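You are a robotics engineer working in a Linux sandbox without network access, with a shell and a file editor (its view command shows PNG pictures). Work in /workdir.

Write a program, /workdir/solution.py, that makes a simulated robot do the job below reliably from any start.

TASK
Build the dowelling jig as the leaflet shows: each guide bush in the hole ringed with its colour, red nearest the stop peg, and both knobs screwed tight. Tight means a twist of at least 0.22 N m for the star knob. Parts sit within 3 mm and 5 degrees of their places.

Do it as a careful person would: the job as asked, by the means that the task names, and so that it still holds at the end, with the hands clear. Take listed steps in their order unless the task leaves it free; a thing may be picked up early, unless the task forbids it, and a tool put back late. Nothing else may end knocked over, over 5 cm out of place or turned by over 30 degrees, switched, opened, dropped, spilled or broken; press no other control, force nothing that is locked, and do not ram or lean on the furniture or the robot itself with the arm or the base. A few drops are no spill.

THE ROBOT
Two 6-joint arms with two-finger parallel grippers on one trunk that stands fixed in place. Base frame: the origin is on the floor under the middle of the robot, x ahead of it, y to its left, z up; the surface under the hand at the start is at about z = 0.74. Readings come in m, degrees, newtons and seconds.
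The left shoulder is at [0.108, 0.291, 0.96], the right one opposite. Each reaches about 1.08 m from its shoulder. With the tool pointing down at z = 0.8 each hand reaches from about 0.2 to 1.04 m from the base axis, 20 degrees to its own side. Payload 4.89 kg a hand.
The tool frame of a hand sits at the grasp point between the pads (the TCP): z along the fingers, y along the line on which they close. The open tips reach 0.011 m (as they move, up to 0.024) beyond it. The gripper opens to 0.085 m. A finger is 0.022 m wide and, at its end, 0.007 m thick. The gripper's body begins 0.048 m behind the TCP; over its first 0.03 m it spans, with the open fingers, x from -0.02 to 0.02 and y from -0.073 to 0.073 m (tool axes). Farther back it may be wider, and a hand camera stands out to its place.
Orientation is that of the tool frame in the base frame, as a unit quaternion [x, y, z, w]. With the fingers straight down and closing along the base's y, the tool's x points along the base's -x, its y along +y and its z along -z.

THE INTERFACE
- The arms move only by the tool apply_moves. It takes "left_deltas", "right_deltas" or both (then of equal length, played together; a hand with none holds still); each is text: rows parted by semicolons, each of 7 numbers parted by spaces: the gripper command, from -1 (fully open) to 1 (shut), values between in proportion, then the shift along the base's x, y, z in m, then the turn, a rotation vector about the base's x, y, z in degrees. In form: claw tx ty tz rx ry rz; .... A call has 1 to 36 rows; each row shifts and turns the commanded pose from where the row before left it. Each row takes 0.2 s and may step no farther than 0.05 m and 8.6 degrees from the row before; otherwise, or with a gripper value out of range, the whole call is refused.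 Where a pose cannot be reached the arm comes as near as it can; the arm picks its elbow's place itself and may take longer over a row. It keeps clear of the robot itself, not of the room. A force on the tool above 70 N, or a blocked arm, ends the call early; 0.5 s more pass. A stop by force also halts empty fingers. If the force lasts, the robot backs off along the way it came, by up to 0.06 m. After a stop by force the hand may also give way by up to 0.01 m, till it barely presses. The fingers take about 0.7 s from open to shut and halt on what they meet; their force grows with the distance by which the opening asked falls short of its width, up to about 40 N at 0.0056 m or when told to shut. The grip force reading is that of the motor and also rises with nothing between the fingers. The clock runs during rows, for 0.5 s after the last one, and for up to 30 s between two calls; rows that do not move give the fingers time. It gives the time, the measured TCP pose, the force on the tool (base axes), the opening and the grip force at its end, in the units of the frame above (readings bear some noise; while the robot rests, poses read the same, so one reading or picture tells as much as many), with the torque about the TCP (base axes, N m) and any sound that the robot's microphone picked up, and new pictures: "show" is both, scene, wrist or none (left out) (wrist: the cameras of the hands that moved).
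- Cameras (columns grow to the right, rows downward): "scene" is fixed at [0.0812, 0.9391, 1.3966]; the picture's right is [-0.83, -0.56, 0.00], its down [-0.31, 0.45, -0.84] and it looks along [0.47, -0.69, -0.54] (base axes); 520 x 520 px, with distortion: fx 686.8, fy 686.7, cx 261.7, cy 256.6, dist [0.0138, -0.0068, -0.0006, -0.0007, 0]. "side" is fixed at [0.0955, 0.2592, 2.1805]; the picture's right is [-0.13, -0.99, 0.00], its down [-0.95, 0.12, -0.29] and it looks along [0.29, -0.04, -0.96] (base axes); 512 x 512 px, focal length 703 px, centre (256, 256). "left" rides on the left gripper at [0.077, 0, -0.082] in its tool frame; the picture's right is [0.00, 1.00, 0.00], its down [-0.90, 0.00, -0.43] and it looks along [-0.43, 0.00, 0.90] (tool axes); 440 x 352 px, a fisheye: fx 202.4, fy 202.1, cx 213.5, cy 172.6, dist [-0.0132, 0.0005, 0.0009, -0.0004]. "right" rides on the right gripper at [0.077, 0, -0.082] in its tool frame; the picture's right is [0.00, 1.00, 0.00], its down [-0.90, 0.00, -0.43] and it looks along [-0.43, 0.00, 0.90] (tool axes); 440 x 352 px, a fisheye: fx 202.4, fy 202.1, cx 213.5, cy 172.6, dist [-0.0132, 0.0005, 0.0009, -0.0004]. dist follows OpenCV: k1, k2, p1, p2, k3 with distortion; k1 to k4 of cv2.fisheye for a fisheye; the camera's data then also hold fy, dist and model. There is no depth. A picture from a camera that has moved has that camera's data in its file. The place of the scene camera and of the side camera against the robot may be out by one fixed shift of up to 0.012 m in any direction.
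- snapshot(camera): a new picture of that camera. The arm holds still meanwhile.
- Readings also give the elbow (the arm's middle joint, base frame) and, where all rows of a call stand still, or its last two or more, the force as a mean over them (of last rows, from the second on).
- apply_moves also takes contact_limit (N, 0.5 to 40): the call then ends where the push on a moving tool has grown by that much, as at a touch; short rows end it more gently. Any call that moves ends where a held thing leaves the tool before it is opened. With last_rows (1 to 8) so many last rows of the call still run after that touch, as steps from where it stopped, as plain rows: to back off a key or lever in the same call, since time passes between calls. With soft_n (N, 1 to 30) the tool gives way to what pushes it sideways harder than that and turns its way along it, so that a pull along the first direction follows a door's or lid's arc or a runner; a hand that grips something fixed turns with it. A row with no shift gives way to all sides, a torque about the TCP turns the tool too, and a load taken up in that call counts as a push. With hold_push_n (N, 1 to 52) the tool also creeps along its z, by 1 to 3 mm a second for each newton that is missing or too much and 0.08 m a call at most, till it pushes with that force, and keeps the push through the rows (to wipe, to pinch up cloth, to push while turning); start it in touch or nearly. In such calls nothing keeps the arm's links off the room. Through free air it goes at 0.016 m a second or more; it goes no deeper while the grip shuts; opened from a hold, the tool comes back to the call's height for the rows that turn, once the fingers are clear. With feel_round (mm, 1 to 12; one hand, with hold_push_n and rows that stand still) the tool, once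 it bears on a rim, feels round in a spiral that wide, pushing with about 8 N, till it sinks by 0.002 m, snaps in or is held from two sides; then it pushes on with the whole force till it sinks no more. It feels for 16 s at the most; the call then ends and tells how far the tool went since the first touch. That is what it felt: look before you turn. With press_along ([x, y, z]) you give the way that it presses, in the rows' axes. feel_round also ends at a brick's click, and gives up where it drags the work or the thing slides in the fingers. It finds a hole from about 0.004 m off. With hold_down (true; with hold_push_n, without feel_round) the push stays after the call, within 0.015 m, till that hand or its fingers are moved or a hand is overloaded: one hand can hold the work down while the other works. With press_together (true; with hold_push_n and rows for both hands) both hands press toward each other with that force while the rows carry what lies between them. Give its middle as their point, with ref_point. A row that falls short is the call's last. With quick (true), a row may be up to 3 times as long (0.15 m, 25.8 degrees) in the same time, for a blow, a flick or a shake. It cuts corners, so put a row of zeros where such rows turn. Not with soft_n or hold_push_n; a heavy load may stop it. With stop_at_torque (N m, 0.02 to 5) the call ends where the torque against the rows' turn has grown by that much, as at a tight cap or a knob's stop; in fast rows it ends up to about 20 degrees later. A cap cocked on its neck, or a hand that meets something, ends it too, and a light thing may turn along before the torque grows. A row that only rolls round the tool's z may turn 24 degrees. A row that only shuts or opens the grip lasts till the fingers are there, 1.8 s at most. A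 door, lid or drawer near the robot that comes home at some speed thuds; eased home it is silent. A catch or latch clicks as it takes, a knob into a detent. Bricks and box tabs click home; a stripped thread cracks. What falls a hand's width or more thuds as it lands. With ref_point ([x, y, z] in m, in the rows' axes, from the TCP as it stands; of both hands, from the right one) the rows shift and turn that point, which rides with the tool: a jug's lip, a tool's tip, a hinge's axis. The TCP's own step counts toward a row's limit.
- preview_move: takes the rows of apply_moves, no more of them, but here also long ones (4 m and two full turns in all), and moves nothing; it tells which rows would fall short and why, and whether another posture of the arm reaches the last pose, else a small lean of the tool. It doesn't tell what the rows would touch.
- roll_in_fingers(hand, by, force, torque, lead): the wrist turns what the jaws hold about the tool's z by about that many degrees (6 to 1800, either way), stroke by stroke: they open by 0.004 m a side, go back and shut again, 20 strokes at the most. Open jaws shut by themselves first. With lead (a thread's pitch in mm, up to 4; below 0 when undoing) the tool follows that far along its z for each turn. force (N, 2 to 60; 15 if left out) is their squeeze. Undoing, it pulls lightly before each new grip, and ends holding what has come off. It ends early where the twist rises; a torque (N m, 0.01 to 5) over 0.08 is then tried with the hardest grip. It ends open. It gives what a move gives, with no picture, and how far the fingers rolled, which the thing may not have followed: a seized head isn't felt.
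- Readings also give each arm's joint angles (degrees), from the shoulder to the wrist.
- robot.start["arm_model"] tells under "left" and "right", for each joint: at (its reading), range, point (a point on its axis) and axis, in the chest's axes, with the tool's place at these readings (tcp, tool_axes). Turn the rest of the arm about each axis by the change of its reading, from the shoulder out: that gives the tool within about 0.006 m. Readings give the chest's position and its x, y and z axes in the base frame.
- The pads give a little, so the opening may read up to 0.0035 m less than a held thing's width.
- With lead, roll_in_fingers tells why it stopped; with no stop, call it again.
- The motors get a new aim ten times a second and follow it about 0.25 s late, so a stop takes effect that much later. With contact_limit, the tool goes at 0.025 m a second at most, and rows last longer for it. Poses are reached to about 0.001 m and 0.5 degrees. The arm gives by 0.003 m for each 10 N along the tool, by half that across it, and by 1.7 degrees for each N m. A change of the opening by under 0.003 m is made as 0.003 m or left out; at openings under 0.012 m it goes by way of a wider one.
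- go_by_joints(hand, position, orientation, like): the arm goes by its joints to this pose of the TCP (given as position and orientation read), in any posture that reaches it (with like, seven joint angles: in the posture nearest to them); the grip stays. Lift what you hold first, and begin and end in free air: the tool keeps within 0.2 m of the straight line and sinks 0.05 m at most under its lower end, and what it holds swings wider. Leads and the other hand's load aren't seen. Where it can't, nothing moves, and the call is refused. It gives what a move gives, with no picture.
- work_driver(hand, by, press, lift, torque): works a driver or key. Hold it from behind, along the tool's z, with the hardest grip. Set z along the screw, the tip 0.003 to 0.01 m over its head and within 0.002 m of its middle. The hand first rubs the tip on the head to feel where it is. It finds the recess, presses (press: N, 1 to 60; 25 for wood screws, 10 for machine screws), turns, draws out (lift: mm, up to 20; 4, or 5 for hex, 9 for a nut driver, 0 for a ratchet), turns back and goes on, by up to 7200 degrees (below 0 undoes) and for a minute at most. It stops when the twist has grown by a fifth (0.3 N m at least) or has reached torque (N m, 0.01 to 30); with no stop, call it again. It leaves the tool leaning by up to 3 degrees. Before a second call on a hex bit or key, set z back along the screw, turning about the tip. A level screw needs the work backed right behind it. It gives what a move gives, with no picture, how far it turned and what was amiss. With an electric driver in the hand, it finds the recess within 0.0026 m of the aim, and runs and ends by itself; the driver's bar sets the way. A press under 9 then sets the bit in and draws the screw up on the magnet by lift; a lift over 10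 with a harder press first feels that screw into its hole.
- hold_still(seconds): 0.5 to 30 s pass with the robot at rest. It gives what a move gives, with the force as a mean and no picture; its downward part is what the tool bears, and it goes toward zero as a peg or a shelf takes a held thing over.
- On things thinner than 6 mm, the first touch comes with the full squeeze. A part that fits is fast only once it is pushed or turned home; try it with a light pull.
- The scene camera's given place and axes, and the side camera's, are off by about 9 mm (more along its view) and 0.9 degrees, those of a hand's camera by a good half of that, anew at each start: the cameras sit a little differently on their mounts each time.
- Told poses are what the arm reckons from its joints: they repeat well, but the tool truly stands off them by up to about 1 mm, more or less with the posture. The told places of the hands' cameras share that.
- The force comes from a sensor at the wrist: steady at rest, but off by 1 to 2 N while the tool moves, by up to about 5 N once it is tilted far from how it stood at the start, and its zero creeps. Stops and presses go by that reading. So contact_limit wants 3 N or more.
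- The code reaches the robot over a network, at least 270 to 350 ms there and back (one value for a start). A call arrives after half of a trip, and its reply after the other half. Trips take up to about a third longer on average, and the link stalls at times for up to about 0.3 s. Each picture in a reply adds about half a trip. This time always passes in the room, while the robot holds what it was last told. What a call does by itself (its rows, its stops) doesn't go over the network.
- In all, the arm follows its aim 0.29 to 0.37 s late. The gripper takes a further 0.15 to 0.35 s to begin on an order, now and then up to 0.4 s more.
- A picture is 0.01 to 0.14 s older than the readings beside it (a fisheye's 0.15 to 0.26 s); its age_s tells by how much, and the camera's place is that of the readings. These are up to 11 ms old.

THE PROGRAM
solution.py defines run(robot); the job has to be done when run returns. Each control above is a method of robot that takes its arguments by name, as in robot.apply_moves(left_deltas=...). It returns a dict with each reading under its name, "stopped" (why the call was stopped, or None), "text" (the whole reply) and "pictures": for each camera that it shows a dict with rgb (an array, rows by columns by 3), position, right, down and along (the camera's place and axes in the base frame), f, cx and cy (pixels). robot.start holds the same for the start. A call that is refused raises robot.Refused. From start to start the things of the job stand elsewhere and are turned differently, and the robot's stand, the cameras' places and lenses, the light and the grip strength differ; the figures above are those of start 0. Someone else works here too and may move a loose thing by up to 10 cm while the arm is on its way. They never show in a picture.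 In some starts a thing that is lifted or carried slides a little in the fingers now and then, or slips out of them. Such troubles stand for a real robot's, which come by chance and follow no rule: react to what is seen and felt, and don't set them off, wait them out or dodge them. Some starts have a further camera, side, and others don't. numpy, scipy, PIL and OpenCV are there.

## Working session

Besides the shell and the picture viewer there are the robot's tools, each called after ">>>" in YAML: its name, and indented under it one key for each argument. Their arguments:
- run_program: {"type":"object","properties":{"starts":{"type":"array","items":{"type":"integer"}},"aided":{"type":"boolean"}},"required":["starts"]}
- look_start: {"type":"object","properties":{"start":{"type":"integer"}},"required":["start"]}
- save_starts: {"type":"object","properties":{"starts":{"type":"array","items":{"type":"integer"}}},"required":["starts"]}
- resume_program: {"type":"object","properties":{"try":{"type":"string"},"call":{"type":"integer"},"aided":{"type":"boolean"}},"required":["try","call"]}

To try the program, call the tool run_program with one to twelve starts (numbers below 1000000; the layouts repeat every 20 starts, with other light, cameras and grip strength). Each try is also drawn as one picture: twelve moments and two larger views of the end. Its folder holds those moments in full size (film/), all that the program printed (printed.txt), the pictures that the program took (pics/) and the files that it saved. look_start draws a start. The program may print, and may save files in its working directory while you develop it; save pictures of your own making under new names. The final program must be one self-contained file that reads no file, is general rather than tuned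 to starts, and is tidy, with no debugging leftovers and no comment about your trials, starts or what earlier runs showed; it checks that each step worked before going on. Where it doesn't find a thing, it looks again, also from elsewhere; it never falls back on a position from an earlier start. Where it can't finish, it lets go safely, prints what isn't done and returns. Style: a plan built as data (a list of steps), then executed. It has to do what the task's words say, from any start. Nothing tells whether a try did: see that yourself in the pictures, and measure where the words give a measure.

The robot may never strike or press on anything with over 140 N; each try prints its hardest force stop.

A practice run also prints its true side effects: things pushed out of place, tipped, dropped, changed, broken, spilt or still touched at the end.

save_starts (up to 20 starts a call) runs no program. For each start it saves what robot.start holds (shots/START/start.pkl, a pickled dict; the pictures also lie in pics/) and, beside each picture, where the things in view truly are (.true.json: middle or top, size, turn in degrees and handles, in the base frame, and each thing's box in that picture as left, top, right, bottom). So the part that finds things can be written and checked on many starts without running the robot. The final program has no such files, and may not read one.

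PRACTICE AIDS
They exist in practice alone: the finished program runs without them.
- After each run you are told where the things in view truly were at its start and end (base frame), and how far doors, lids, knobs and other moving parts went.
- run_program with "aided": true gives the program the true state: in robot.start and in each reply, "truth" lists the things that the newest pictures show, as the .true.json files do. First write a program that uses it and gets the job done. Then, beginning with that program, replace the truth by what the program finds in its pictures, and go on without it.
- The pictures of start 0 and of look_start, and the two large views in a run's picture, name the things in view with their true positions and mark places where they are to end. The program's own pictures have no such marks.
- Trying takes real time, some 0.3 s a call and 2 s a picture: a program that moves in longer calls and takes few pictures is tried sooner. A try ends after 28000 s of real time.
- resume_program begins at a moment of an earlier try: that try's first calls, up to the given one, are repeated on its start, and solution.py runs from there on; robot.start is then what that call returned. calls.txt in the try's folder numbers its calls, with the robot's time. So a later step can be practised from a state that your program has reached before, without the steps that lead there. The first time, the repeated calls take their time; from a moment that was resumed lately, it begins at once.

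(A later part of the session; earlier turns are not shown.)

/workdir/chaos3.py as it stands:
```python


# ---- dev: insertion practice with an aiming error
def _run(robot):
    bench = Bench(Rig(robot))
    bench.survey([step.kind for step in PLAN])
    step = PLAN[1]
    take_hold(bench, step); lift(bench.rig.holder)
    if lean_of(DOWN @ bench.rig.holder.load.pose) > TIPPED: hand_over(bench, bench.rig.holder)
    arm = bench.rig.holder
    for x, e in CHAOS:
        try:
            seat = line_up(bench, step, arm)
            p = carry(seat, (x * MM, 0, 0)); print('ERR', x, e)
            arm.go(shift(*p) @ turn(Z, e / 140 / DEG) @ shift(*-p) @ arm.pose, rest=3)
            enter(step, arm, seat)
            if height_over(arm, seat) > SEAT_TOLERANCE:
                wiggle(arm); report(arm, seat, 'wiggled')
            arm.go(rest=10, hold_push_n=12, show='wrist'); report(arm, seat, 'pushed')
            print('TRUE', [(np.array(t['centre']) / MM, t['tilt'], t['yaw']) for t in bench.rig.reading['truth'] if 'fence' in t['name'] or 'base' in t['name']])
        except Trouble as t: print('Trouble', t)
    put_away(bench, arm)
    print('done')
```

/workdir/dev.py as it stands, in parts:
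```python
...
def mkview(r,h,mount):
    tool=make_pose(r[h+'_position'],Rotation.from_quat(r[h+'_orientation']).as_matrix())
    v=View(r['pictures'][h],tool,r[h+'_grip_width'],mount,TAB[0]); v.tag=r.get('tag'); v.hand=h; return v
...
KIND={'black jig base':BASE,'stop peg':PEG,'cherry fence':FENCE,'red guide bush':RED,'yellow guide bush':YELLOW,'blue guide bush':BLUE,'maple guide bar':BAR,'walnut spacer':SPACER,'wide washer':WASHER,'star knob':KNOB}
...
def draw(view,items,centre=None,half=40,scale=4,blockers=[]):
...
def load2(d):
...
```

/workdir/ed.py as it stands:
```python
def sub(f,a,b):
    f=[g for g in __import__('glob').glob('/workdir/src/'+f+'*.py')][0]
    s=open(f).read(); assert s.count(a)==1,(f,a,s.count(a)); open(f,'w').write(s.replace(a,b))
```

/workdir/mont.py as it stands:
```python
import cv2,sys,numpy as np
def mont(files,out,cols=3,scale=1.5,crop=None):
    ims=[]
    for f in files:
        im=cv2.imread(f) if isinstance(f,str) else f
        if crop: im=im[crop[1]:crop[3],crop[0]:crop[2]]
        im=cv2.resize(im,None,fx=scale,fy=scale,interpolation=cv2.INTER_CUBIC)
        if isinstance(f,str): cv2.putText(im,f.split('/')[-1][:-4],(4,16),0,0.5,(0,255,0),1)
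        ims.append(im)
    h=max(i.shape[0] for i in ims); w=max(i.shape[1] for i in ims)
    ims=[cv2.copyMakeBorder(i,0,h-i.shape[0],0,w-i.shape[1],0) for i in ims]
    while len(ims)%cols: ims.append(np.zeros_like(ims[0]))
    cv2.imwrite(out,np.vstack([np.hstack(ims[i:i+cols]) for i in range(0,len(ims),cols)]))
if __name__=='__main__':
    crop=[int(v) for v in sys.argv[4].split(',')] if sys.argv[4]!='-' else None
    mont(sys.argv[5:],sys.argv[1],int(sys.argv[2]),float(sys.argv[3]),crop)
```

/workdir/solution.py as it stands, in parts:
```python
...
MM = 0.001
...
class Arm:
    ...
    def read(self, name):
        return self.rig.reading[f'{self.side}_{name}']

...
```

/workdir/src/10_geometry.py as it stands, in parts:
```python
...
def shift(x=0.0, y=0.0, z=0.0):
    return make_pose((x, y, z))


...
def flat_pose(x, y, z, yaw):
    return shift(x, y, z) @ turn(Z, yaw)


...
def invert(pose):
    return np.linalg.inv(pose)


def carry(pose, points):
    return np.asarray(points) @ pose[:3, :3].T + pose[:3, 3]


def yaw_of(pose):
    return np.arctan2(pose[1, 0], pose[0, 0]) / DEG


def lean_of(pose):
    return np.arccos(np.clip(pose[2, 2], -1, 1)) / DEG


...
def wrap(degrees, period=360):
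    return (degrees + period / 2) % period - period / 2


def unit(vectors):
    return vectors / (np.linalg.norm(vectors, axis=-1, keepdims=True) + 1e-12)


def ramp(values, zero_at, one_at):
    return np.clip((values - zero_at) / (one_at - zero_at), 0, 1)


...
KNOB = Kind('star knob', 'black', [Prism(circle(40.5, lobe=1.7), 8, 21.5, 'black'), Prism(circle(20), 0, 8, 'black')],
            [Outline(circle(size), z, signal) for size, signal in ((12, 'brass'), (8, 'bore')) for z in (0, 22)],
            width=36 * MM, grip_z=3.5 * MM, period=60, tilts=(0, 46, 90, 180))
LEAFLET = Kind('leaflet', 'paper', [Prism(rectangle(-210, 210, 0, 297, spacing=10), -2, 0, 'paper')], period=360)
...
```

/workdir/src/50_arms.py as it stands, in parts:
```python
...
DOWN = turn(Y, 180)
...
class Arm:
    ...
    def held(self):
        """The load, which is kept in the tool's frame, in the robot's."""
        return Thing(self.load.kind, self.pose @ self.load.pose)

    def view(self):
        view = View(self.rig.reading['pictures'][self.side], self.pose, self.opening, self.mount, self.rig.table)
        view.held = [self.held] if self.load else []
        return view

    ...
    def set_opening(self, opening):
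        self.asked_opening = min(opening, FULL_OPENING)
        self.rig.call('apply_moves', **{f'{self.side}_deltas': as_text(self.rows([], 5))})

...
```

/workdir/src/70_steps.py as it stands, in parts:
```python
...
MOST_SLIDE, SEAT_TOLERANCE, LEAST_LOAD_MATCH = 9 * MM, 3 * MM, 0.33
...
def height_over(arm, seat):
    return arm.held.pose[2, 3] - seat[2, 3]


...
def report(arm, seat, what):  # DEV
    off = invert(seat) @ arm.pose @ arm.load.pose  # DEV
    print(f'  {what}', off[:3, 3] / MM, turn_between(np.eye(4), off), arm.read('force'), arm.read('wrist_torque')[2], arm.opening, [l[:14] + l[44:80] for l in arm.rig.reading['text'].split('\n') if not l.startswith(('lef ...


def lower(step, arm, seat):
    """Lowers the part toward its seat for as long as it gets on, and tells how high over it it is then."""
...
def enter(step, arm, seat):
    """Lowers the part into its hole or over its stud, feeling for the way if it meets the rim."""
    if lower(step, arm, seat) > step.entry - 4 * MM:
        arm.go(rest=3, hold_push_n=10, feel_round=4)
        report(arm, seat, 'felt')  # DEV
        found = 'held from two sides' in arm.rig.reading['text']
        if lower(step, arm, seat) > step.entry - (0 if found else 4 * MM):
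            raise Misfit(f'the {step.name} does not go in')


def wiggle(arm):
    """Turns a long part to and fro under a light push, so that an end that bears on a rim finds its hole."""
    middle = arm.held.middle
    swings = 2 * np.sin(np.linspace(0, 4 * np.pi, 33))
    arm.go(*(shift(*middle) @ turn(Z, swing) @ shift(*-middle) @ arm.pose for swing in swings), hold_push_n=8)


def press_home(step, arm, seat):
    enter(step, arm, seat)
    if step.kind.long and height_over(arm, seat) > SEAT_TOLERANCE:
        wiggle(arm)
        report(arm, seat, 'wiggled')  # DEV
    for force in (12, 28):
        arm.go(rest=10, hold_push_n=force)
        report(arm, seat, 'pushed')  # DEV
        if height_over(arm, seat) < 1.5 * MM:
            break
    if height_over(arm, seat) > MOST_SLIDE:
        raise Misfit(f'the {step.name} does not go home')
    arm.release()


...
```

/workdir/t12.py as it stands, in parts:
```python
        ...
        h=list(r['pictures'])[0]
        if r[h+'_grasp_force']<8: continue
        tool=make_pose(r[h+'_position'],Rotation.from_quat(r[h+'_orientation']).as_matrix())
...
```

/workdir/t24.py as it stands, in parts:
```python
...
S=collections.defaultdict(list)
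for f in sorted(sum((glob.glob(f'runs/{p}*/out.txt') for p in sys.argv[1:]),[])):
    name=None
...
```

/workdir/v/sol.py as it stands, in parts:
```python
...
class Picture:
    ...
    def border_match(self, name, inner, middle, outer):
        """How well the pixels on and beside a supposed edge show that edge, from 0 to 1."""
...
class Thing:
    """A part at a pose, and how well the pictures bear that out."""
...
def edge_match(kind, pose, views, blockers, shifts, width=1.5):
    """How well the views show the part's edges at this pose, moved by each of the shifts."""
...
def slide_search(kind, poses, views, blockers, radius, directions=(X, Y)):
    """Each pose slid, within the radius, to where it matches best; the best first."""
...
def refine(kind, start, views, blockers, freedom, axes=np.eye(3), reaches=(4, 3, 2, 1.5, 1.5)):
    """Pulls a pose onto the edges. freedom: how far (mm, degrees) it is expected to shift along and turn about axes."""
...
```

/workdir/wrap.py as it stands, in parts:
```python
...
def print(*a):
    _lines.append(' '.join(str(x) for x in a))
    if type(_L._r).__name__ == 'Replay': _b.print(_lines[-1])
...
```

```bash
cd /workdir; for r in runs/017*; do grep -E "^(ERR|TRUE|Trouble|fence|  (lowered|felt|wiggled|pushed|load|seen))" $r/out.txt | cut -c1-118; echo; done
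```

```text
fence [(0.94, array([433.97, 226.56, 770.89]), 0)]
  seen 0.94 [0.27 0.16] 0
  seen 0.94 [ 0.02 -0.39] 0
  load 0.80 [-1.51  0.24  0.04] [0.03 0.98 0.5 ] 0.0221
  load 0.82 [0.41 0.11 0.29] [ 0.01 -0.13 -0.02] 0.0221
ERR 70 2
  lowered [-0.29 -0.68 10.77] [ 0.07 -0.05  0.7 ] [-0.6, 0.6, 0.9] -0.17 0.0221 ['stopped in rowhe tool changed by as 
  lowered [-0.37 -0.53 10.72] [0.07 0.06 0.59] [-0.2, 0.4, 1.2] -0.19 0.0221 ['stopped in rowhe tool changed by as muc
  felt [-0.21 -0.3  -0.78] [-0.17 -0.39  0.36] [0.4, 0.4, 1.8] -0.11 0.0221 ['the left tool .0002, -0.0005, -0.0114]',
  pushed [-0.22 -0.21 -0.84] [-0.06 -0.51  0.36] [-1.8, 3.3, 12.1] -0.09 0.0221 []
TRUE [(array([ 421., -102.,  787.]), 0, -177.0), (array([ 424., -152.,  770.]), 0, -177.0)]
  load 0.79 [ 0.31  0.11 -0.07] [ 0.01  0.59 -0.05] 0.0221
  load 0.81 [-0.25  0.09  0.27] [ 0.01  0.52 -0.14] 0.0221
ERR -70 2
  lowered [-1.1   0.93 11.8 ] [ 0.14 -0.02  1.12] [0.3, -0.2, 0.3] 0.0 0.0221 ['stopped in rowhe tool changed by as mu
  lowered [-0.61  0.8  10.9 ] [ 0.14 -0.02  1.12] [0.9, -0.6, -0.7] -0.04 0.0221 ['stopped in rowhe tool changed by as
  felt [ 0.42 -3.47 -2.04] [-0.06  1.36  0.9 ] [0.9, 0.2, 0.7] -0.01 0.0221 ['the left tool 0.003, 0.004, -0.0117]', '
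  pushed [ 0.34 -3.37 -2.08] [-0.05  1.48  0.9 ] [-0.7, 2.6, 9.5] -0.02 0.0221 []
TRUE [(array([419., -99., 787.]), 0, -176.0), (array([ 423., -149.,  770.]), 0, -176.0)]
  load 0.76 [ 0.3   0.03 -0.35] [ 0.    2.43 -0.15] 0.0221
  load 0.76 [-0.33  0.1   0.26] [0.01 0.35 0.05] 0.0221
ERR 70 -2
  lowered [-0.15  0.9  10.28] [-0.1   0.3  -0.66] [0.2, 0.8, 0.2] -0.01 0.0221 ['stopped in rowhe tool changed by as m
  lowered [-0.15  0.9  10.08] [-0.1   0.31 -0.65] [0.1, 0.5, 1.2] -0.03 0.0221 ['stopped in rowhe tool changed by as m
  felt [-0.14 -0.03 -1.95] [ 0.15 -0.16  0.25] [0.5, 0.0, 1.0] 0.0 0.0221 ['the left tool .0003, 0.0008, -0.0118]', 's
  pushed [-0.31  0.18 -2.  ] [ 0.16 -0.04  0.25] [-1.0, 2.8, 9.3] -0.02 0.0221 []
TRUE [(array([419., -99., 787.]), 0, -176.0), (array([ 423., -149.,  770.]), 0, -175.0)]
  load 0.69 [ 0.12 -0.13 -0.46] [-0.02  0.96 -0.16] 0.0221
  load 0.72 [ 0.83 -0.01  0.02] [-0.   -0.52  0.21] 0.0221
ERR -70 -2
  lowered [ 0.37 -0.49  9.79] [ 0.12 -0.04 -0.73] [0.2, -0.7, 0.5] 0.08 0.0221 ['stopped in rowhe tool changed by as m
  lowered [ 0.68 -0.41  8.79] [ 0.12 -0.04 -0.73] [-1.5, -2.1, -1.2] 0.12 0.0221 ['stopped in rowhe tool changed by as
  felt [-0.76 -0.41 -1.68] [-0.66  0.22 -0.47] [-0.4, 0.5, 1.9] 0.05 0.0221 ['the left tool .0006, -0.0006, -0.0112]',
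  pushed [-0.85 -0.28 -1.69] [-0.43  0.21 -0.36] [-2.0, 3.0, 12.4] 0.04 0.0221 []
TRUE [(array([420., -99., 787.]), 0, -176.0), (array([ 424., -149.,  771.]), 0, -176.0)]
  load 0.71 [-0.75  0.08 -0.21] [ 0.01  1.24 -0.23] 0.0221
  load 0.81 [0.07 0.1  0.31] [0.01 0.18 0.05] 0.0221
ERR 70 3
  lowered [ 0.07 -1.03  9.27] [-0.07 -0.18  0.81] [0.1, -0.5, 0.2] -0.08 0.0221 ['stopped in rowhe tool changed by as 
  lowered [ 0.   -0.8   9.13] [ 0.06 -0.07  0.92] [0.3, -1.1, 0.4] -0.21 0.0221 ['stopped in rowhe tool changed by as 
  felt [ 0.18 -0.54 -2.56] [-0.21 -1.1   0.93] [-0.2, 0.2, 0.8] -0.29 0.0221 ['the left tool .0007, -0.0003, -0.0113]'
  pushed [ 0.09 -0.5  -2.67] [-0.09 -1.1   1.04] [-1.6, 3.4, 11.2] -0.25 0.0221 []
TRUE [(array([420., -99., 787.]), 0, -176.0), (array([ 424., -149.,  770.]), 0, -175.0)]
  load 0.64 [ 0.27 -0.01 -0.32] [0.   0.39 0.23] 0.0221
  load 0.84 [-0.11 -0.1  -0.07] [-0.01 -0.03  0.12] 0.0221
ERR -70 -3
  lowered [-0.66 -1.58  7.9 ] [-0.2  -0.21 -1.43] [1.9, -0.6, -1.4] -0.04 0.0221 ['stopped in rowhe tool changed by as
  lowered [-0.64 -1.58  7.95] [-0.19 -0.09 -1.43] [0.7, -0.3, 1.1] -0.03 0.0221 ['stopped in rowhe tool changed by as 
  wiggled [-1.02 -1.26 -2.95] [-0.08 -0.1  -1.44] [-0.5, 1.6, 7.4] -0.09 0.0221 []
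  pushed [-1.02 -1.26 -2.95] [-0.08 -0.1  -1.44] [-0.8, 2.6, 11.7] -0.07 0.0221 []
TRUE [(array([421., -98., 786.]), 0, -176.0), (array([ 425., -148.,  770.]), 0, -176.0)]
  load 0.58 [ 0.74  0.05 -0.22] [-0.    1.34 -0.34] 0.0221
  load 0.71 [-0.04 -0.07 -0.06] [-0.01 -0.47 -0.13] 0.0221
ERR 0 0
  lowered [0.36 0.31 7.39] [-0.12 -0.05 -0.2 ] [-0.1, -0.1, -1.3] 0.0 0.0221 ['stopped in rowhe tool changed by as muc
  lowered [ 0.33  0.12 -0.17] [-0.12 -0.16 -0.2 ] [0.3, 0.2, 0.8] 0.03 0.0221 []
  lowered [ 0.52  0.21 -1.62] [-0.12 -0.28 -0.2 ] [0.5, -0.1, 1.2] 0.06 0.0221 []
  pushed [ 0.41  0.18 -2.53] [ 0.1  -0.28 -0.21] [-4.6, 1.2, 9.7] 0.05 0.0221 []
TRUE [(array([421., -98., 786.]), 0, -176.0), (array([ 425., -148.,  771.]), 0, -176.0)]

fence [(0.78, array([332.2 , 232.62, 765.25]), 0)]
  seen 0.92 [ 0.62 -0.08] 0
  seen 0.95 [0.4  0.31] 0
  load 0.73 [-0.49  0.41  0.02] [0.05 0.25 0.6 ] 0.022
  load 0.77 [-0.03  0.2  -0.47] [0.02 1.41 0.26] 0.022
ERR 70 2
  lowered [ 0.6  -1.12  8.66] [-0.07  0.3   0.53] [-0.7, 0.6, -1.0] 0.02 0.022 ['stopped in rowhe tool changed by as m
  lowered [ 0.68 -1.57  7.69] [-0.08  0.14  0.85] [-0.8, 0.6, -1.3] 0.01 0.022 ['stopped in rowhe tool changed by as m
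  wiggled [ 0.04 -1.96  6.36] [-0.33  0.08  0.44] [-1.0, 2.0, 8.6] -0.27 0.022 []
  pushed [-0.06 -2.05  6.37] [-0.33  0.08  0.69] [-0.3, 2.4, 10.7] -0.18 0.022 []
TRUE [(array([523.,  33., 787.]), 0, -80.0), (array([574.,  43., 779.]), 4, -78.0)]
  load 0.88 [0.94 0.24 0.66] [ 0.03 -1.79 -0.55] 0.022
  load 0.78 [-0.57  0.13 -0.08] [0.01 0.77 0.06] 0.022
ERR -70 2
  lowered [ 0.11 -0.37 12.33] [-0.25 -0.22  0.71] [0.8, 0.3, -0.1] -0.08 0.022 ['stopped in rowhe tool changed by as m
  lowered [-0.15 -0.35 12.08] [-0.48 -0.12  0.55] [0.8, -0.3, 0.2] -0.1 0.022 ['stopped in rowhe tool changed by as mu
  felt [-0.29  0.23  0.54] [ 0.16 -0.18 -0.51] [-0.4, -0.3, 1.4] -0.08 0.022 ['the left tool .0002, -0.0004, -0.0118]'
  lowered [-0.27  0.26  0.54] [ 0.16 -0.18 -0.35] [-1.9, 0.4, 4.9] -0.01 0.022 []
  pushed [-0.35  0.23  0.57] [ 0.24 -0.1  -0.35] [-3.6, 1.9, 11.6] -0.01 0.022 []
TRUE [(array([523.,  33., 787.]), 0, -80.0), (array([572.,  42., 770.]), 0, -80.0)]
  load 0.84 [0.61 0.19 0.25] [ 0.02 -0.57 -0.34] 0.022
  load 0.75 [-0.64  0.14 -0.44] [0.01 1.28 0.01] 0.022
ERR 70 -2
  lowered [-0.04  0.17  2.67] [-0.4  -0.19 -0.47] [0.2, -0.5, -1.1] 0.05 0.022 ['stopped in rowhe tool changed by as m
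  lowered [-0.37  0.05  0.96] [-0.24 -0.21 -0.47] [-0.3, -0.1, 0.2] 0.03 0.022 ['stopped in rowhe tool changed by as m
  lowered [-0.47  0.07  0.96] [-0.24 -0.21 -0.47] [0.0, -0.5, 0.1] 0.01 0.022 ['stopped in rowhe tool changed by as mu
  pushed [-0.56 -0.06  0.79] [-0.16 -0.13 -0.47] [-2.6, 0.9, 11.0] -0.02 0.022 []
TRUE [(array([522.,  33., 787.]), 0, -80.0), (array([572.,  42., 771.]), 0, -80.0)]
  load 0.86 [0.5  0.03 0.2 ] [ 0.   -0.73 -0.16] 0.022
  load 0.69 [-0.51  0.15 -0.46] [0.01 1.81 0.09] 0.022
ERR -70 -2
  lowered [-0.59 -0.84 14.42] [-0.13 -0.01 -1.02] [-0.1, 0.0, -0.9] 0.0 0.022 ['stopped in rowhe tool changed by as mu
  felt [-0.73 -0.66  1.52] [0.15 0.21 0.2 ] [-1.5, 0.2, 4.8] 0.05 0.022 ['the left tool 0.0003, 0.0002, -0.0116]', 'st
  lowered [-0.73 -0.59  1.52] [0.15 0.21 0.03] [-0.6, 0.1, 0.2] 0.02 0.022 ['stopped in rowhe tool changed by as much 
  pushed [-0.65 -0.71  1.52] [0.15 0.21 0.03] [-2.6, 1.1, 9.1] -0.06 0.022 []
TRUE [(array([522.,  33., 787.]), 0, -80.0), (array([572.,  41., 770.]), 0, -80.0)]
  load 0.85 [ 0.52 -0.08  0.38] [-0.01 -0.67 -0.1 ] 0.022
  load 0.73 [-0.39 -0.04 -0.11] [-0.01  1.73  0.25] 0.022
ERR 70 3
  lowered [ 0.57 -2.08 10.61] [-0.05  0.31  1.27] [-0.8, 1.0, -1.5] -0.01 0.022 ['stopped in rowhe tool changed by as 
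  lowered [ 0.72 -2.31  8.59] [-0.3   0.24  1.35] [-0.5, 0.1, -0.8] -0.02 0.022 ['stopped in rowhe tool changed by as 
  lowered [ 0.46 -2.68  8.4 ] [0.11 0.29 1.34] [-0.8, 0.9, 0.0] -0.03 0.022 ['stopped in rowhe tool changed by as much
  felt [ 3.01  2.62 -0.18] [ 0.23 -2.16  1.5 ] [0.2, -0.1, 1.3] -0.01 0.022 ['the left tool 0.0047, 0.0001, -0.0073]',
  lowered [ 3.02  2.72 -0.18] [ 0.23 -2.16  1.5 ] [-1.0, 1.3, 2.1] 0.07 0.022 []
  pushed [ 3.02  2.72 -0.28] [ 0.23 -2.16  1.5 ] [-3.0, 1.1, 11.4] -0.02 0.022 []
TRUE [(array([519.,  34., 787.]), 0, -79.0), (array([568.,  44., 770.]), 0, -79.0)]
  load 0.80 [ 0.61 -0.06  0.2 ] [-0.   -2.07 -0.16] 0.022
  load 0.72 [-0.53 -0.12 -0.37] [-0.01  0.96  0.  ] 0.022
ERR -70 -3
  lowered [-0.24 -1.33 13.16] [-0.03 -0.48 -1.37] [-0.4, -0.5, -0.2] 0.0 0.022 ['stopped in rowhe tool changed by as m
  lowered [-0.62 -1.49 12.3 ] [-0.1  -0.39 -1.21] [-0.4, -0.3, -0.7] 0.04 0.022 ['stopped in rowhe tool changed by as 
  felt [-5.85  0.8   0.39] [ 0.26  2.43 -1.29] [-0.9, 0.3, 1.9] 0.03 0.022 ['the left tool 0.0015, -0.0032, -0.0122]',
  lowered [-5.87  0.8   0.46] [ 0.28  2.59 -1.29] [-0.8, -0.5, 1.3] 0.05 0.022 ['stopped in rowhe tool changed by as m
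  pushed [-5.84  0.67  0.43] [ 0.19  2.52 -1.36] [-3.9, 1.2, 12.8] 0.06 0.022 []
TRUE [(array([518.,  31., 787.]), 0, -80.0), (array([568.,  39., 770.]), 0, -80.0)]
  load 0.86 [ 0.33  0.02 -0.01] [0.   1.98 0.02] 0.022
  load 0.78 [ 0.58  0.02 -0.44] [ 0.    1.21 -0.02] 0.022
ERR 0 0
  lowered [ 0.57 -0.5   0.64] [ 0.2  -0.34  0.03] [-1.1, -0.4, 4.5] 0.02 0.022 []
  lowered [ 0.39 -0.54  0.75] [ 0.14 -0.1   0.04] [-2.7, 0.8, 9.7] 0.04 0.022 []
  pushed [ 0.47 -0.66  0.75] [ 0.14 -0.1   0.04] [-3.2, 1.3, 12.2] 0.03 0.022 []
TRUE [(array([518.,  31., 787.]), 0, -80.0), (array([568.,  40., 770.]), 0, -80.0)]
```

```bash
cd /workdir; python3 - <<'E'
from ed import sub
s=open('src/70_steps.py').read()
a=s.index('def wiggle'); b=s.index('def press_home')
s=s[:a]+s[b:]
s=s.replace("""    if step.kind.long and height_over(arm, seat) > SEAT_TOLERANCE:
        wiggle(arm)
        report(arm, seat, 'wiggled')  # DEV
""","")
s=s.replace('''feeling for the way if it meets the rim."""
    if lower(step, arm, seat) > step.entry - 4 * MM:''','''feeling for the way if it meets the rim, as one end of a long part may."""
    if lower(step, arm, seat) > (SEAT_TOLERANCE if step.kind.long else step.entry - 4 * MM):''')
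open('src/70_steps.py','w').write(s)
s=open('chaos3.py').read()
s=s.replace("""            if height_over(arm, seat) > SEAT_TOLERANCE:
                wiggle(arm); report(arm, seat, 'wiggled')
""","")
open('chaos3.py','w').write(s)
E
cat src/[0-9]*.py wrap.py chaos3.py > solution.py; echo "CHAOS = [(70,2),(70,2.5),(70,1.5),(-70,-3),(70,2),(-70,3),(70,-3),(70,4)]" >> solution.py; python3 -c "import solution"
```

```text
(no output)
```

>>> run_program:
  starts: [138]
  aided: true

```text
start 138: the program ran to its end; ended at 120 s after 22 calls; force stops 0; side effects: none; picture: runs/018_start138/film.png
truly, at the start (base frame, m): black jig base middle [0.523, 0.033, 0.787], turned -80.0 degrees; stop peg middle [0.308, -0.063, 0.758], turned -69.0 degrees; cherry fence middle [0.332, 0.233, 0.759], turned -86.0 degrees; red guide bush middle [0.352, 0.069, 0.753], turned -45.0 degrees; yellow guide bush middle [0.423, 0.244, 0.753], turned -6.0 degrees; blue guide bush middle [0.692, 0.182, 0.753], turned -112.0 degrees; maple guide bar middle [0.595, 0.452, 0.749], turned 0.0 degrees; walnut spacer middle [0.367, 0.014, 0.757], turned 53.0 degrees; wide washer middle [0.42, -0.173, 0.763], turned -90.0 degrees; walnut spacer middle [0.361, -0.199, 0.757], turned 114.0 degrees; wide washer middle [0.42, -0.237, 0.763], turned -90.0 degrees; star knob middle [0.677, -0.05, 0.751], turned -145.0 degrees; star knob middle [0.527, -0.372, 0.751], turned -25.0 degrees; dowelling jig leaflet middle [0.853, 0.008, 0.873], turned -96.0 degrees
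truly, at the end (base frame, m): black jig base middle [0.523, 0.033, 0.787], turned -80.0 degrees; stop peg middle [0.308, -0.063, 0.758], turned -69.0 degrees; cherry fence middle [0.319, 0.251, 0.759], turned -79.0 degrees; red guide bush middle [0.352, 0.069, 0.753], turned -45.0 degrees; yellow guide bush middle [0.423, 0.244, 0.753], turned -6.0 degrees; blue guide bush middle [0.692, 0.182, 0.753], turned -112.0 degrees; maple guide bar middle [0.595, 0.452, 0.749], turned 0.0 degrees; walnut spacer middle [0.367, 0.014, 0.757], turned 53.0 degrees; wide washer middle [0.42, -0.173, 0.763], turned -90.0 degrees; walnut spacer middle [0.361, -0.199, 0.757], turned 114.0 degrees; wide washer middle [0.42, -0.237, 0.763], turned -90.0 degrees; star knob middle [0.677, -0.05, 0.751], turned -145.0 degrees; star knob middle [0.527, -0.372, 0.751], turned -25.0 degrees
Trouble the fence slipped out of the fingers | ch, step, arm)
  File "solution.py", line 1363, in line_up
    on_base = invert(bench.base.pose) @ best_seat(bench, step, arm, invert(arm.load.pose))[1]
                                                                           ^^^^^^^^^^^^^
AttributeError: 'NoneType' object has no attribute 'pose'
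```

```bash
cd /workdir; for r in runs/018*; do grep -E "^(ERR|TRUE|Trouble|  (lowered|felt|wiggled|pushed))" $r/out.txt | sed 's/\[ */[/g' | awk '/^ERR/{printf "\n%s ",$0} /^  /{gsub(/\]/,"",$4); printf "%s %s ", substr($1,1,1), $4} /^T/{printf "%s", $0}' | sed 's/array//g'; echo; done
```

```text
Trouble the fence slipped out of the fingers
```

>>> run_program:
  starts: [138]
  aided: true

```text
start 138: the program ran to its end; ended at 340 s after 85 calls; force stops 0; side effects: none; picture: runs/019_start138/film.png
truly, at the start (base frame, m): black jig base middle [0.523, 0.033, 0.787], turned -80.0 degrees; stop peg middle [0.308, -0.063, 0.758], turned -69.0 degrees; cherry fence middle [0.332, 0.233, 0.759], turned -86.0 degrees; red guide bush middle [0.352, 0.069, 0.753], turned -45.0 degrees; yellow guide bush middle [0.423, 0.244, 0.753], turned -6.0 degrees; blue guide bush middle [0.692, 0.182, 0.753], turned -112.0 degrees; maple guide bar middle [0.595, 0.452, 0.749], turned 0.0 degrees; walnut spacer middle [0.367, 0.014, 0.757], turned 53.0 degrees; wide washer middle [0.42, -0.173, 0.763], turned -90.0 degrees; walnut spacer middle [0.361, -0.199, 0.757], turned 114.0 degrees; wide washer middle [0.42, -0.237, 0.763], turned -90.0 degrees; star knob middle [0.677, -0.05, 0.751], turned -145.0 degrees; star knob middle [0.527, -0.372, 0.751], turned -25.0 degrees; dowelling jig leaflet middle [0.853, 0.008, 0.873], turned -96.0 degrees
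truly, at the end (base frame, m): black jig base middle [0.517, 0.033, 0.787], turned -77.0 degrees; stop peg middle [0.308, -0.063, 0.758], turned -69.0 degrees; cherry fence middle [0.42, 0.443, 0.759], turned 90.0 degrees; red guide bush middle [0.352, 0.069, 0.753], turned -45.0 degrees; yellow guide bush middle [0.423, 0.244, 0.753], turned -6.0 degrees; blue guide bush middle [0.692, 0.182, 0.753], turned -112.0 degrees; maple guide bar middle [0.595, 0.452, 0.749], turned 0.0 degrees; walnut spacer middle [0.367, 0.014, 0.757], turned 53.0 degrees; wide washer middle [0.42, -0.173, 0.763], turned -90.0 degrees; walnut spacer middle [0.361, -0.199, 0.757], turned 114.0 degrees; wide washer middle [0.42, -0.237, 0.763], turned -90.0 degrees; star knob middle [0.677, -0.05, 0.751], turned -145.0 degrees; star knob middle [0.527, -0.372, 0.751], turned -25.0 degrees
Trouble the fence does not go in | Trouble the fence does not go in | Trouble the fence does not go in | Trouble the fence does not go in | done
```

```bash
cd /workdir; tail -n +14 runs/018*/out.txt | head -12 | cut -c1-150; for r in runs/019*; do grep -E "^(ERR|TRUE|Trouble|  (lowered|felt|wiggled|pushed))" $r/out.txt | sed 's/\[ */[/g' | awk '/^ERR/{printf "\n%s ",$0} /^  /{gsub(/\]/,"",$4); printf "%s %s ", substr($1,1,1), $4} /^T/{printf "%s", $0}' | sed 's/array//g'; echo; done
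```

```text
  again [(0.73, array([307.57, -64.42, 765.  ]), 0), (0.51, array([ 300.83, -521.66,  750.  ]), 90)]
  hold cost 0.14 left -78 [25.   -0.   43.97] 32
  seen 0.94 [0.63 0.05] 0
  seen 0.95 [0.24 0.33] 0
  at [ 0.04  0.01 -0.14] None
  grip 0.022 31.0
  DROP stopped in row 5 (left hand): the held thing left the tool; the commanded pose is now the measured one [335.82 231.1  918.98]
Trouble the fence slipped out of the fingers
Traceback (most recent call last):
  File "solution.py", line 1615, in run
    try: _run(_L)
         ~~~~^^^^

ERR 70 2 l 10.25 l 9.35 f -1.48 p -1.51 TRUE [(([521.,  36., 787.]), 0, -78.0), (([570.,  46., 770.]), 0, -78.0)]
ERR 70 2.5 l 9.08 l 7.54 l 7.18 f 4.17 l 4.14 p 4.07 TRUE [(([521.,  36., 787.]), 0, -78.0), (([573.,  48., 779.]), 4, -76.0)]
ERR 70 1.5 l 4.5 l 4.5 f -3.15 p -3.24 TRUE [(([517.,  35., 787.]), 0, -77.0), (([566.,  46., 770.]), 0, -77.0)]
ERR -70 -3 l 14.67 l 13.75 f -1.76 p -1.89 TRUE [(([517.,  33., 787.]), 0, -77.0), (([566.,  44., 770.]), 0, -77.0)]
ERR 70 2 l 13.35 l 12.85 f 12.27 l 12.27 Trouble the fence does not go in
ERR -70 3 l 13.86 l 13.86 f 13.19 l 13.17 Trouble the fence does not go in
ERR 70 -3 l 13.63 l 13.65 f 12.52 l 12.62 Trouble the fence does not go in
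ERR 70 4 l 17.18 f 15.58 l 15.82 Trouble the fence does not go in
```

```bash
cd /workdir; grep -E "^(ERR|  (load|jig|felt))" runs/019*/out.txt | cut -c1-190 | tail -36; grep -o "felt.*" runs/019*/out.txt | cut -c100-260
```

```text
  load 0.90 [ 0.49 -0.03 -0.06] [-0.01  0.   -0.32] 0.022
  jig 0.77 [-0.49  0.82] -0.68
  load 0.75 [-0.18  0.07 -0.3 ] [0.01 0.86 0.36] 0.022
  jig 0.67 [ 0.17 -0.16] 0.01
ERR 70 1.5
  felt [ 1.32  3.86 -3.15] [ 0.45 -1.64  0.53] [-0.8, -0.1, 0.8] -0.05 0.022 ['the left tool 0.0047, -0.0014, -0.0072]', 'stopped in rowars again, or is held from two sides']
  load 0.83 [ 0.17  0.1  -0.09] [ 0.01  0.38 -0.33] 0.022
  jig 0.77 [-3.63 -1.02] 1.07
  load 0.71 [-0.38 -0.02 -0.47] [-0.    1.44  0.1 ] 0.022
  jig 0.68 [ 0.15 -0.32] 0.01
ERR -70 -3
  felt [-1.99  0.29 -1.76] [ 0.22  0.3  -0.22] [-0.4, -0.3, 1.2] 0.01 0.022 ['the left tool 0.0019, -0.0013, -0.0148]', 'stopped in rowars again, or is held from two sides']
  load 0.85 [-0.11  0.08  0.08] [ 0.01  1.16 -0.15] 0.022
  jig 0.67 [-0.15 -1.94] 0.23
  load 0.56 [-7.01  0.13 -0.34] [0.02 1.33 0.27] 0.022
  jig 0.64 [ 0.17 -0.14] 0.02
ERR 70 2
  felt [-1.42  0.47 12.27] [-0.22  0.15  1.24] [1.8, -2.7, 6.5] -0.02 0.022 ['the left tool 0.0023, -0.0015, -0.0009]']
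  load 0.52 [-6.79  0.05  0.17] [ 0.    0.03 -0.35] 0.022
  jig 0.71 [-0.23  0.19] 0.01
  load 0.47 [-5.77 -0.01 -0.24] [-0.    0.41  0.06] 0.022
  jig 0.64 [ 0.19 -0.21] 0.04
ERR -70 3
  felt [-2.92 -1.67 13.19] [-0.19 -0.45  1.48] [0.2, 3.1, 5.7] -0.02 0.022 ['the left tool .0028, -0.002, -0.0008]']
  load 0.46 [-5.88 -0.1  -0.12] [-0.01 -1.2  -0.05] 0.022
  jig 0.65 [-0.26  0.21] -0.09
  load 0.39 [-6.74 -0.01 -0.03] [ 0.   -0.41  0.13] 0.022
  jig 0.57 [ 0.25 -0.4 ] 0.07
ERR 70 -3
  felt [-2.77  1.02 12.52] [-0.26  0.24 -1.07] [3.0, -0.5, 7.6] -0.03 0.022 ['the left tool .0007, -0.0026, -0.0007]']
  load 0.48 [-6.81 -0.07 -0.1 ] [-0.01 -0.37 -0.  ] 0.022
  jig 0.70 [-0.1   0.09] 0.0
  load 0.44 [-4.85  0.05 -0.1 ] [0.01 0.6  0.21] 0.022
  jig 0.62 [ 0.07 -0.  ] 0.0
ERR 70 4
  felt [-2.86 -6.23 15.58] [-0.34  0.22  3.06] [0.9, 1.7, 7.4] 0.04 0.022 ['the left tool .003, -0.0014, -0.001]']
026, -0.0096]', 'stopped in rowars again, or is held from two sides']
8, -0.0029]']
-0.0014, -0.0072]', 'stopped in rowars again, or is held from two sides']
0.0013, -0.0148]', 'stopped in rowars again, or is held from two sides']
0.0015, -0.0009]']
002, -0.0008]']
.0026, -0.0007]']
14, -0.001]']
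```

```bash
cd /workdir; cat t19.py; cat t20.py; python3 t19.py 019_start138 50 80 'cherry fence' | cut -c1-170
```

```text
from dev import *
# list calls with truth of a thing: t19.py RUN a b name
L=readlog(sys.argv[1]); name=sys.argv[4]
for i in range(int(sys.argv[2]),int(sys.argv[3])):
    n,kw,r=L[i]; h=kw.get('hand') or ('left' if 'left_deltas' in kw else 'right')
    if n=='preview_move': continue
    p=np.array(r[h+'_position'])/MM
    tr=[(np.array(t['centre'])/MM,t['yaw'],t['tilt']) for t in r.get('truth',[]) if t['name']==name] if r['pictures'] else []
    tr=sorted(tr,key=lambda t:np.linalg.norm(t[0]-p))[:1]
    print(i,n[:5],h[0],p,r[h+'_grip_width'],'P' if r['pictures'] else '',[k for k in kw if 'deltas' not in k and k!='show'][:2],str(tr).replace('array',''))
from dev import *
# zoom round the fingers: t20.py RUN:i,j,k RUN:...
ims=[]
for a in sys.argv[1:]:
    d,ii=a.split(':'); L=readlog(d)
    for i in map(int,ii.split(',')):
        for h,p in L[i][2]['pictures'].items():
            im=cv2.resize(p['rgb'][150:310,134:294,::-1],None,fx=2,fy=2,interpolation=cv2.INTER_CUBIC).copy()
            cv2.putText(im,f'{d[-3:]} {i}',(5,18),0,0.6,(0,255,255),2); ims.append(im)
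n=4
while len(ims)%n: ims.append(ims[0]*0)
cv2.imwrite('v/m.png',np.vstack([np.hstack(ims[i:i+n]) for i in range(0,len(ims),n)]))
50 apply l [559.8  69.8 789.6] 0.022 P ['hold_push_n'] [(([566.,  44., 770.]), -77.0, 0)]
51 apply l [511.3  60.5 935.1] 0.022 P [] [(([517.,  34., 916.]), -77.0, 0)]
52 apply l [558.7  69.6 818.1] 0.022 P [] [(([565.,  43., 799.]), -77.0, 1)]
53 apply l [557.1  77.  805.2] 0.022  [] []
54 apply l [558.   77.2 804.7] 0.022  [] []
55 apply l [558.2  77.1 802.7] 0.022  ['contact_limit'] []
56 apply l [558.3  77.2 802.3] 0.022  ['contact_limit'] []
57 apply l [556.3  75.4 801.4] 0.022  ['hold_push_n', 'feel_round'] []
58 apply l [556.2  75.5 801.4] 0.022  ['contact_limit'] []
59 apply l [507.8  66.8 939.3] 0.022 P [] [(([514.,  40., 921.]), -77.0, 0)]
60 apply l [555.   84.2 816. ] 0.022 P [] [(([561.,  57., 798.]), -77.0, 0)]
61 apply l [554.4  89.  802.8] 0.022  [] []
62 apply l [552.7  88.6 803.5] 0.022  [] []
63 apply l [552.8  88.7 801.2] 0.022  ['contact_limit'] []
64 apply l [552.7  88.7 801.2] 0.022  ['contact_limit'] []
65 apply l [555.6  86.2 800.7] 0.022  ['hold_push_n', 'feel_round'] []
66 apply l [555.7  86.  800.7] 0.022  ['contact_limit'] []
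67 apply l [505.5  77.8 939.4] 0.022 P [] [(([512.,  51., 923.]), -77.0, 1)]
68 apply l [553.3  94.6 814.5] 0.022 P [] [(([560.,  68., 797.]), -77.0, 1)]
69 apply l [553.3  94.5 803.2] 0.022  [] []
70 apply l [553.3  94.5 803. ] 0.022  [] []
71 apply l [553.5  94.6 800.6] 0.022  ['contact_limit'] []
72 apply l [553.4  94.5 800.6] 0.022  ['contact_limit'] []
73 apply l [553.8  92.  799.6] 0.022  ['hold_push_n', 'feel_round'] []
74 apply l [553.6  92.  799.7] 0.022  ['contact_limit'] []
75 apply l [503.9  84.2 940. ] 0.022 P [] [(([510.,  58., 924.]), -77.0, 0)]
76 apply l [551.5 101.3 813.2] 0.022 P [] [(([558.,  75., 793.]), -77.0, 3)]
77 apply l [550.9 105.4 802.5] 0.022  [] []
78 apply l [550.6 105.4 802.2] 0.022  [] []
79 apply l [550.8 105.1 801.9] 0.022  ['contact_limit'] []
```

```bash
cd /workdir; cat > t25.py <<'E'
from dev import *
d=sys.argv[1]; V,T,M,L=load2(d); out=[]
for i in map(int,sys.argv[3].split(',')):
    r=L[i][2]; h=list(r['pictures'])[0]; v=mkview(r,h,M[h])
    t=[t for t in r['truth'] if t['name']==sys.argv[2]][0]; k=KIND[t['name']]
    c=np.array(t['centre']); pose=flat_pose(c[0],c[1],c[2]-k.deck/2,t['yaw'])
    f=refine(k,pose,[v],[],(0.3,0.4,1.5,0.3,3,1),v.tool[:3,:3],(5,3,2,1.5))
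    xs=np.arange(-12,12.1,1.5)
    print(i,round(f.match,2),edge_match(k,f.pose,[v],[],xs[:,None]*MM*v.tool[:3,0],width=2.0))
    out.append(draw(v,[(k,f.pose)],None,scale=1.5))
cv2.imwrite('v/m.png',np.hstack(out))
E
python3 t25.py 019_start138 'cherry fence' 51,52
```

```text
51 0.74 [0.75 0.75 0.75 0.75 0.75 0.74 0.74 0.74 0.87 0.72 0.69 0.69 0.66 0.65 0.65 0.61 0.61]
52 0.55 [0.71 0.72 0.71 0.7  0.71 0.69 0.69 0.68 0.68 0.76 0.68 0.63 0.62 0.6  0.59 0.59 0.56]
```

View /workdir/v/m.png

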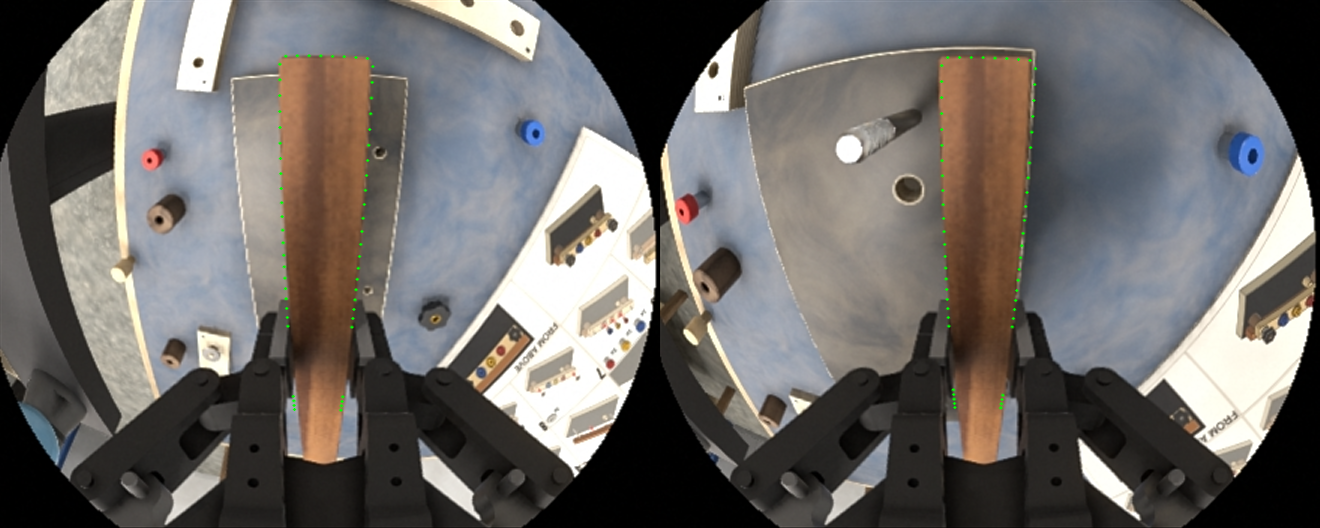

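```bash
cd /workdir; python3 - <<'E'
from ed import sub
sub('30', '''def edge_match(kind, pose, views, blockers, shifts, width=1.5):
    """How well the views show the part's edges at this pose, moved by each of the shifts."""''',
'''def edge_match(kind, pose, views, blockers, shifts=np.zeros((1, 3)), width=1.5, facing=(X, Y, Z)):
    """How well the views show the part's edges that face these ways, at this pose moved by each of the shifts."""''')
sub('30', '''            weight = min(1, 60 / len(outline.points))
            total += weight * view.border_match(outline.signal, moved - across, moved, moved + across).sum(1)
            count += weight * len(points)
''', '''            weights = min(1, 60 / len(outline.points)) * np.linalg.norm(np.inner(unit(steps), facing), axis=1)
            total += view.border_match(outline.signal, moved - across, moved, moved + across) @ weights
            count += weights.sum()
''')
sub('30', "def slide_search(kind, poses, views, blockers, radius, directions=(X, Y)):", "def slide_search(kind, poses, views, blockers, radius):")
sub('30', "    shifts = np.stack(np.meshgrid(*[line] * len(directions)), -1).reshape(-1, len(directions)) @ np.array(directions)\n",
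 "    shifts = np.stack(np.meshgrid(line, line, 0), -1).reshape(-1, 3)\n")
sub('30', "    match = edge_match(kind, pose, views, blockers, np.zeros((1, 3)))[0]\n    return Thing(kind, pose, float(match))", "    return Thing(kind, pose, float(edge_match(kind, pose, views, blockers)[0]))")
sub('40', "edge_match(LEAFLET, fit.pose, views, [], np.zeros((1, 3)), width=3)", "edge_match(LEAFLET, fit.pose, views, [], width=3)")
sub('70', """    guess = slide_search(kind, [arm.held.pose], [view], [], 7 * MM, directions=[axes[:, 0 if kind.long else 2]])[0]
""", """    way, slides = axes[:, 0 if kind.long else 2], np.arange(-7, 7.1, 0.5) * MM
    matches = edge_match(kind, arm.held.pose, [view], [], np.outer(slides, way), width=2.0, facing=[way])
    guess = shift(*way * slides[np.argmax(matches * ramp(np.abs(slides), 40 * MM, 0))]) @ arm.held.pose
""")
sub('70', "seen = refine(kind, guess.pose, [view], [], freedom, axes, reaches)", "seen = refine(kind, guess, [view], [], freedom, axes, reaches)")
E
cat > t26.py <<'E'
from dev import *
import collections
R=collections.defaultdict(list)
for d in sorted(sum((glob.glob(f'runs/{p}*') for p in sys.argv[1:]),[])):
    d=d[5:]; V,T,M,L=load2(d); del V
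    for i,(n,kw,r) in enumerate(L):
        if len(r['pictures'])!=1 or n!='apply_moves' or 'hold_push_n' in kw: continue
        h=list(r['pictures'])[0]
        if r[h+'_grasp_force']<10 or r[h+'_grip_width']<0.005: continue
        v=mkview(r,h,M[h])
        if lean_of(v.tool@DOWN)>8: continue
        ts=[t for t in r['truth'] if t['name'] in KIND and 'base' not in t['name'] and np.linalg.norm(np.array(t['centre'])-v.tool[:3,3])<0.06]
        if not ts: continue
        t=min(ts,key=lambda t:np.linalg.norm((np.array(t['centre'])-v.tool[:3,3])[:2]*(0.1 if KIND[t['name']].long else 1))+abs(t['centre'][2]-v.tool[2,3])); k=KIND[t['name']]
        if t['tilt']>6 or abs(k.width-r[h+'_grip_width'])>0.003: continue
        c=np.array(t['centre']); axes=v.tool[:3,:3]
        yaw=t['yaw']
        if k.long: yaw=yaw_of(v.tool)+180*round(wrap(yaw-yaw_of(v.tool))/180)
        if k is KNOB: yaw=yaw_of(v.tool)
        pose=flat_pose(c[0],c[1],c[2]-k.deck/2,yaw)
        loc=carry(invert(v.tool),pose[:3,3]); pose=shift(*(-axes[:,1]*loc[1]-(0 if k.long else 1)*axes[:,0]*loc[0]))@pose
        way=axes[:,0 if k.long else 2]; slides=np.arange(-7,7.1,0.5)*MM
        freedom, reaches = ((2, 0.4, 1.5, 0.3, 3, 1), (5, 3, 2, 1.5)) if k.long else ((0.5, 0.4, 2.5, 0.3, 0.5, 3), (2, 1.5, 1.5))
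        for off in (0,-4):
            p=shift(*way*off*MM)@pose; e=[]
            for facing,prior in (((X,Y,Z),1),([way],ramp(np.abs(slides),40*MM,0))):
                m=edge_match(k,p,[v],[],np.outer(slides,way),width=2.0,facing=facing)
                f=refine(k,shift(*way*slides[np.argmax(m*prior)])@p,[v],[],freedom,axes,reaches)
                e.append((f.pose[:3,3]-pose[:3,3])@way/MM)
            R[k.name,off].append(e)
for k,e in sorted(R.items()):
    e=np.array(e); print(k,len(e),'mean',e.mean(0),'sd',e.std(0),'max',np.abs(e).max(0),'>3:',(np.abs(e)>3).sum(0))
E
timeout 570 python3 t26.py 014 016 017 019
```

```text
('blue bush', -4) 24 mean [0.19 0.19] sd [0.85 0.85] max [1.98 1.98] >3: [0 0]
('blue bush', 0) 24 mean [0.2 0.2] sd [0.86 0.85] max [2.   1.98] >3: [0 0]
('fence', -4) 68 mean [-0.05 -0.05] sd [0.78 0.78] max [2.52 2.52] >3: [0 0]
('fence', 0) 68 mean [-0.05 -0.05] sd [0.78 0.78] max [2.52 2.52] >3: [0 0]
('guide bar', -4) 24 mean [-0.06 -0.06] sd [0.64 0.64] max [1.45 1.45] >3: [0 0]
('guide bar', 0) 24 mean [-0.06 -0.06] sd [0.64 0.64] max [1.45 1.45] >3: [0 0]
('red bush', -4) 24 mean [0.41 0.39] sd [0.95 0.93] max [2.51 2.51] >3: [0 0]
('red bush', 0) 24 mean [0.42 0.42] sd [0.95 0.94] max [2.51 2.51] >3: [0 0]
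('spacer', -4) 48 mean [0.11 0.09] sd [0.68 0.68] max [1.74 1.74] >3: [0 0]
('spacer', 0) 48 mean [0.14 0.13] sd [0.7  0.69] max [1.86 1.86] >3: [0 0]
('star knob', -4) 48 mean [-0.45 -0.42] sd [2.58 2.47] max [9.9  8.45] >3: [4 4]
('star knob', 0) 48 mean [-0.38 -0.38] sd [2.38 2.38] max [8.02 8.02] >3: [4 4]
('stop peg', -4) 26 mean [0.32 0.25] sd [0.57 0.61] max [1.59 1.59] >3: [0 0]
('stop peg', 0) 26 mean [0.34 0.37] sd [0.58 0.52] max [1.59 1.59] >3: [0 0]
('washer', -4) 46 mean [0.31 0.29] sd [0.84 0.82] max [2.35 2.35] >3: [0 0]
('washer', 0) 46 mean [0.32 0.37] sd [0.84 0.73] max [2.35 1.85] >3: [0 0]
('yellow bush', -4) 24 mean [0.24 0.23] sd [0.79 0.79] max [1.8 1.8] >3: [0 0]
('yellow bush', 0) 24 mean [0.24 0.24] sd [0.79 0.78] max [1.8 1.8] >3: [0 0]
```

```bash
cd /workdir; cat fake.py; tail -5 runs/019_start138/solution.py
```

```text
# dry run: kinematic robot, pictures from a recorded survey, to catch coding slips
from dev import *
import solution
class Replay:
    Refused=Exception
    def __init__(s,d):
        s.L=readlog(d); s.start=s.L[0][2]; s.i=0
    def __getattr__(s,n):
        def f(**kw):
            s.i+=1
            if s.i>=len(s.L) or s.L[s.i][0]!=n: raise SystemExit(f'log ends at {s.i} {n} {kw}')
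            return s.L[s.i][2]
        return f
if __name__=='__main__': solution.run(Replay(sys.argv[1]))
            print('TRUE', [(np.array(t['centre']) / MM, t['tilt'], t['yaw']) for t in bench.rig.reading['truth'] if 'fence' in t['name'] or 'base' in t['name']])
        except Trouble as t: print('Trouble', t)
    put_away(bench, arm)
    print('done')
CHAOS = [(70,2),(70,2.5),(70,1.5),(-70,-3),(70,2),(-70,3),(70,-3),(70,4)]
```

```bash
cd /workdir; cat src/[0-9]*.py wrap.py chaos3.py > solution.py; echo "CHAOS = [(70,2),(70,2.5),(70,1.5),(-70,-3),(70,2),(-70,3),(70,-3),(70,4)]" >> solution.py; python3 fake.py 019_start138 2>&1 | grep -E "^(ERR|  load|log ends)" | cut -c1-100
```

```text
  load 0.70 [0.28 0.45 0.17] [ 0.05 -0.15  0.52] 0.022
  load 0.73 [-0.89  0.2  -0.59] [0.02 1.2  0.2 ] 0.022
ERR 70 2
  load 0.83 [0.46 0.25 0.27] [ 0.02  0.08 -0.56] 0.022
  load 0.75 [-0.35  0.15 -0.27] [0.02 0.99 0.21] 0.022
ERR 70 2.5
  load 0.89 [ 0.48 -0.04 -0.04] [-0.01 -0.13 -0.34] 0.022
  load 0.74 [-0.18  0.07 -0.31] [0.01 1.01 0.38] 0.022
ERR 70 1.5
  load 0.85 [ 0.17  0.09 -0.04] [ 0.01  0.47 -0.33] 0.022
  load 0.72 [-0.39 -0.03 -0.45] [-0.    1.49  0.08] 0.022
ERR -70 -3
  load 0.84 [-0.1   0.07  0.12] [ 0.01  1.05 -0.14] 0.022
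  load 0.65 [ 1.59  0.09 -0.45] [0.02 1.85 0.31] 0.022
ERR 70 2
  load 0.88 [-1.72 -0.01 -0.22] [-0.01  0.34 -0.35] 0.022
  load 0.73 [-0.27 -0.05 -0.36] [-0.    0.55  0.16] 0.022
ERR -70 3
  load 0.85 [ 0.47 -0.18 -0.28] [-0.02 -0.44  0.02] 0.022
  load 0.71 [-0.56 -0.03 -0.07] [-0.   -0.57  0.11] 0.022
ERR 70 -3
  load 0.86 [ 0.29 -0.1  -0.37] [-0.01  0.13 -0.09] 0.022
  load 0.83 [-0.54  0.07  0.01] [0.01 0.73 0.1 ] 0.022
ERR 70 4
```

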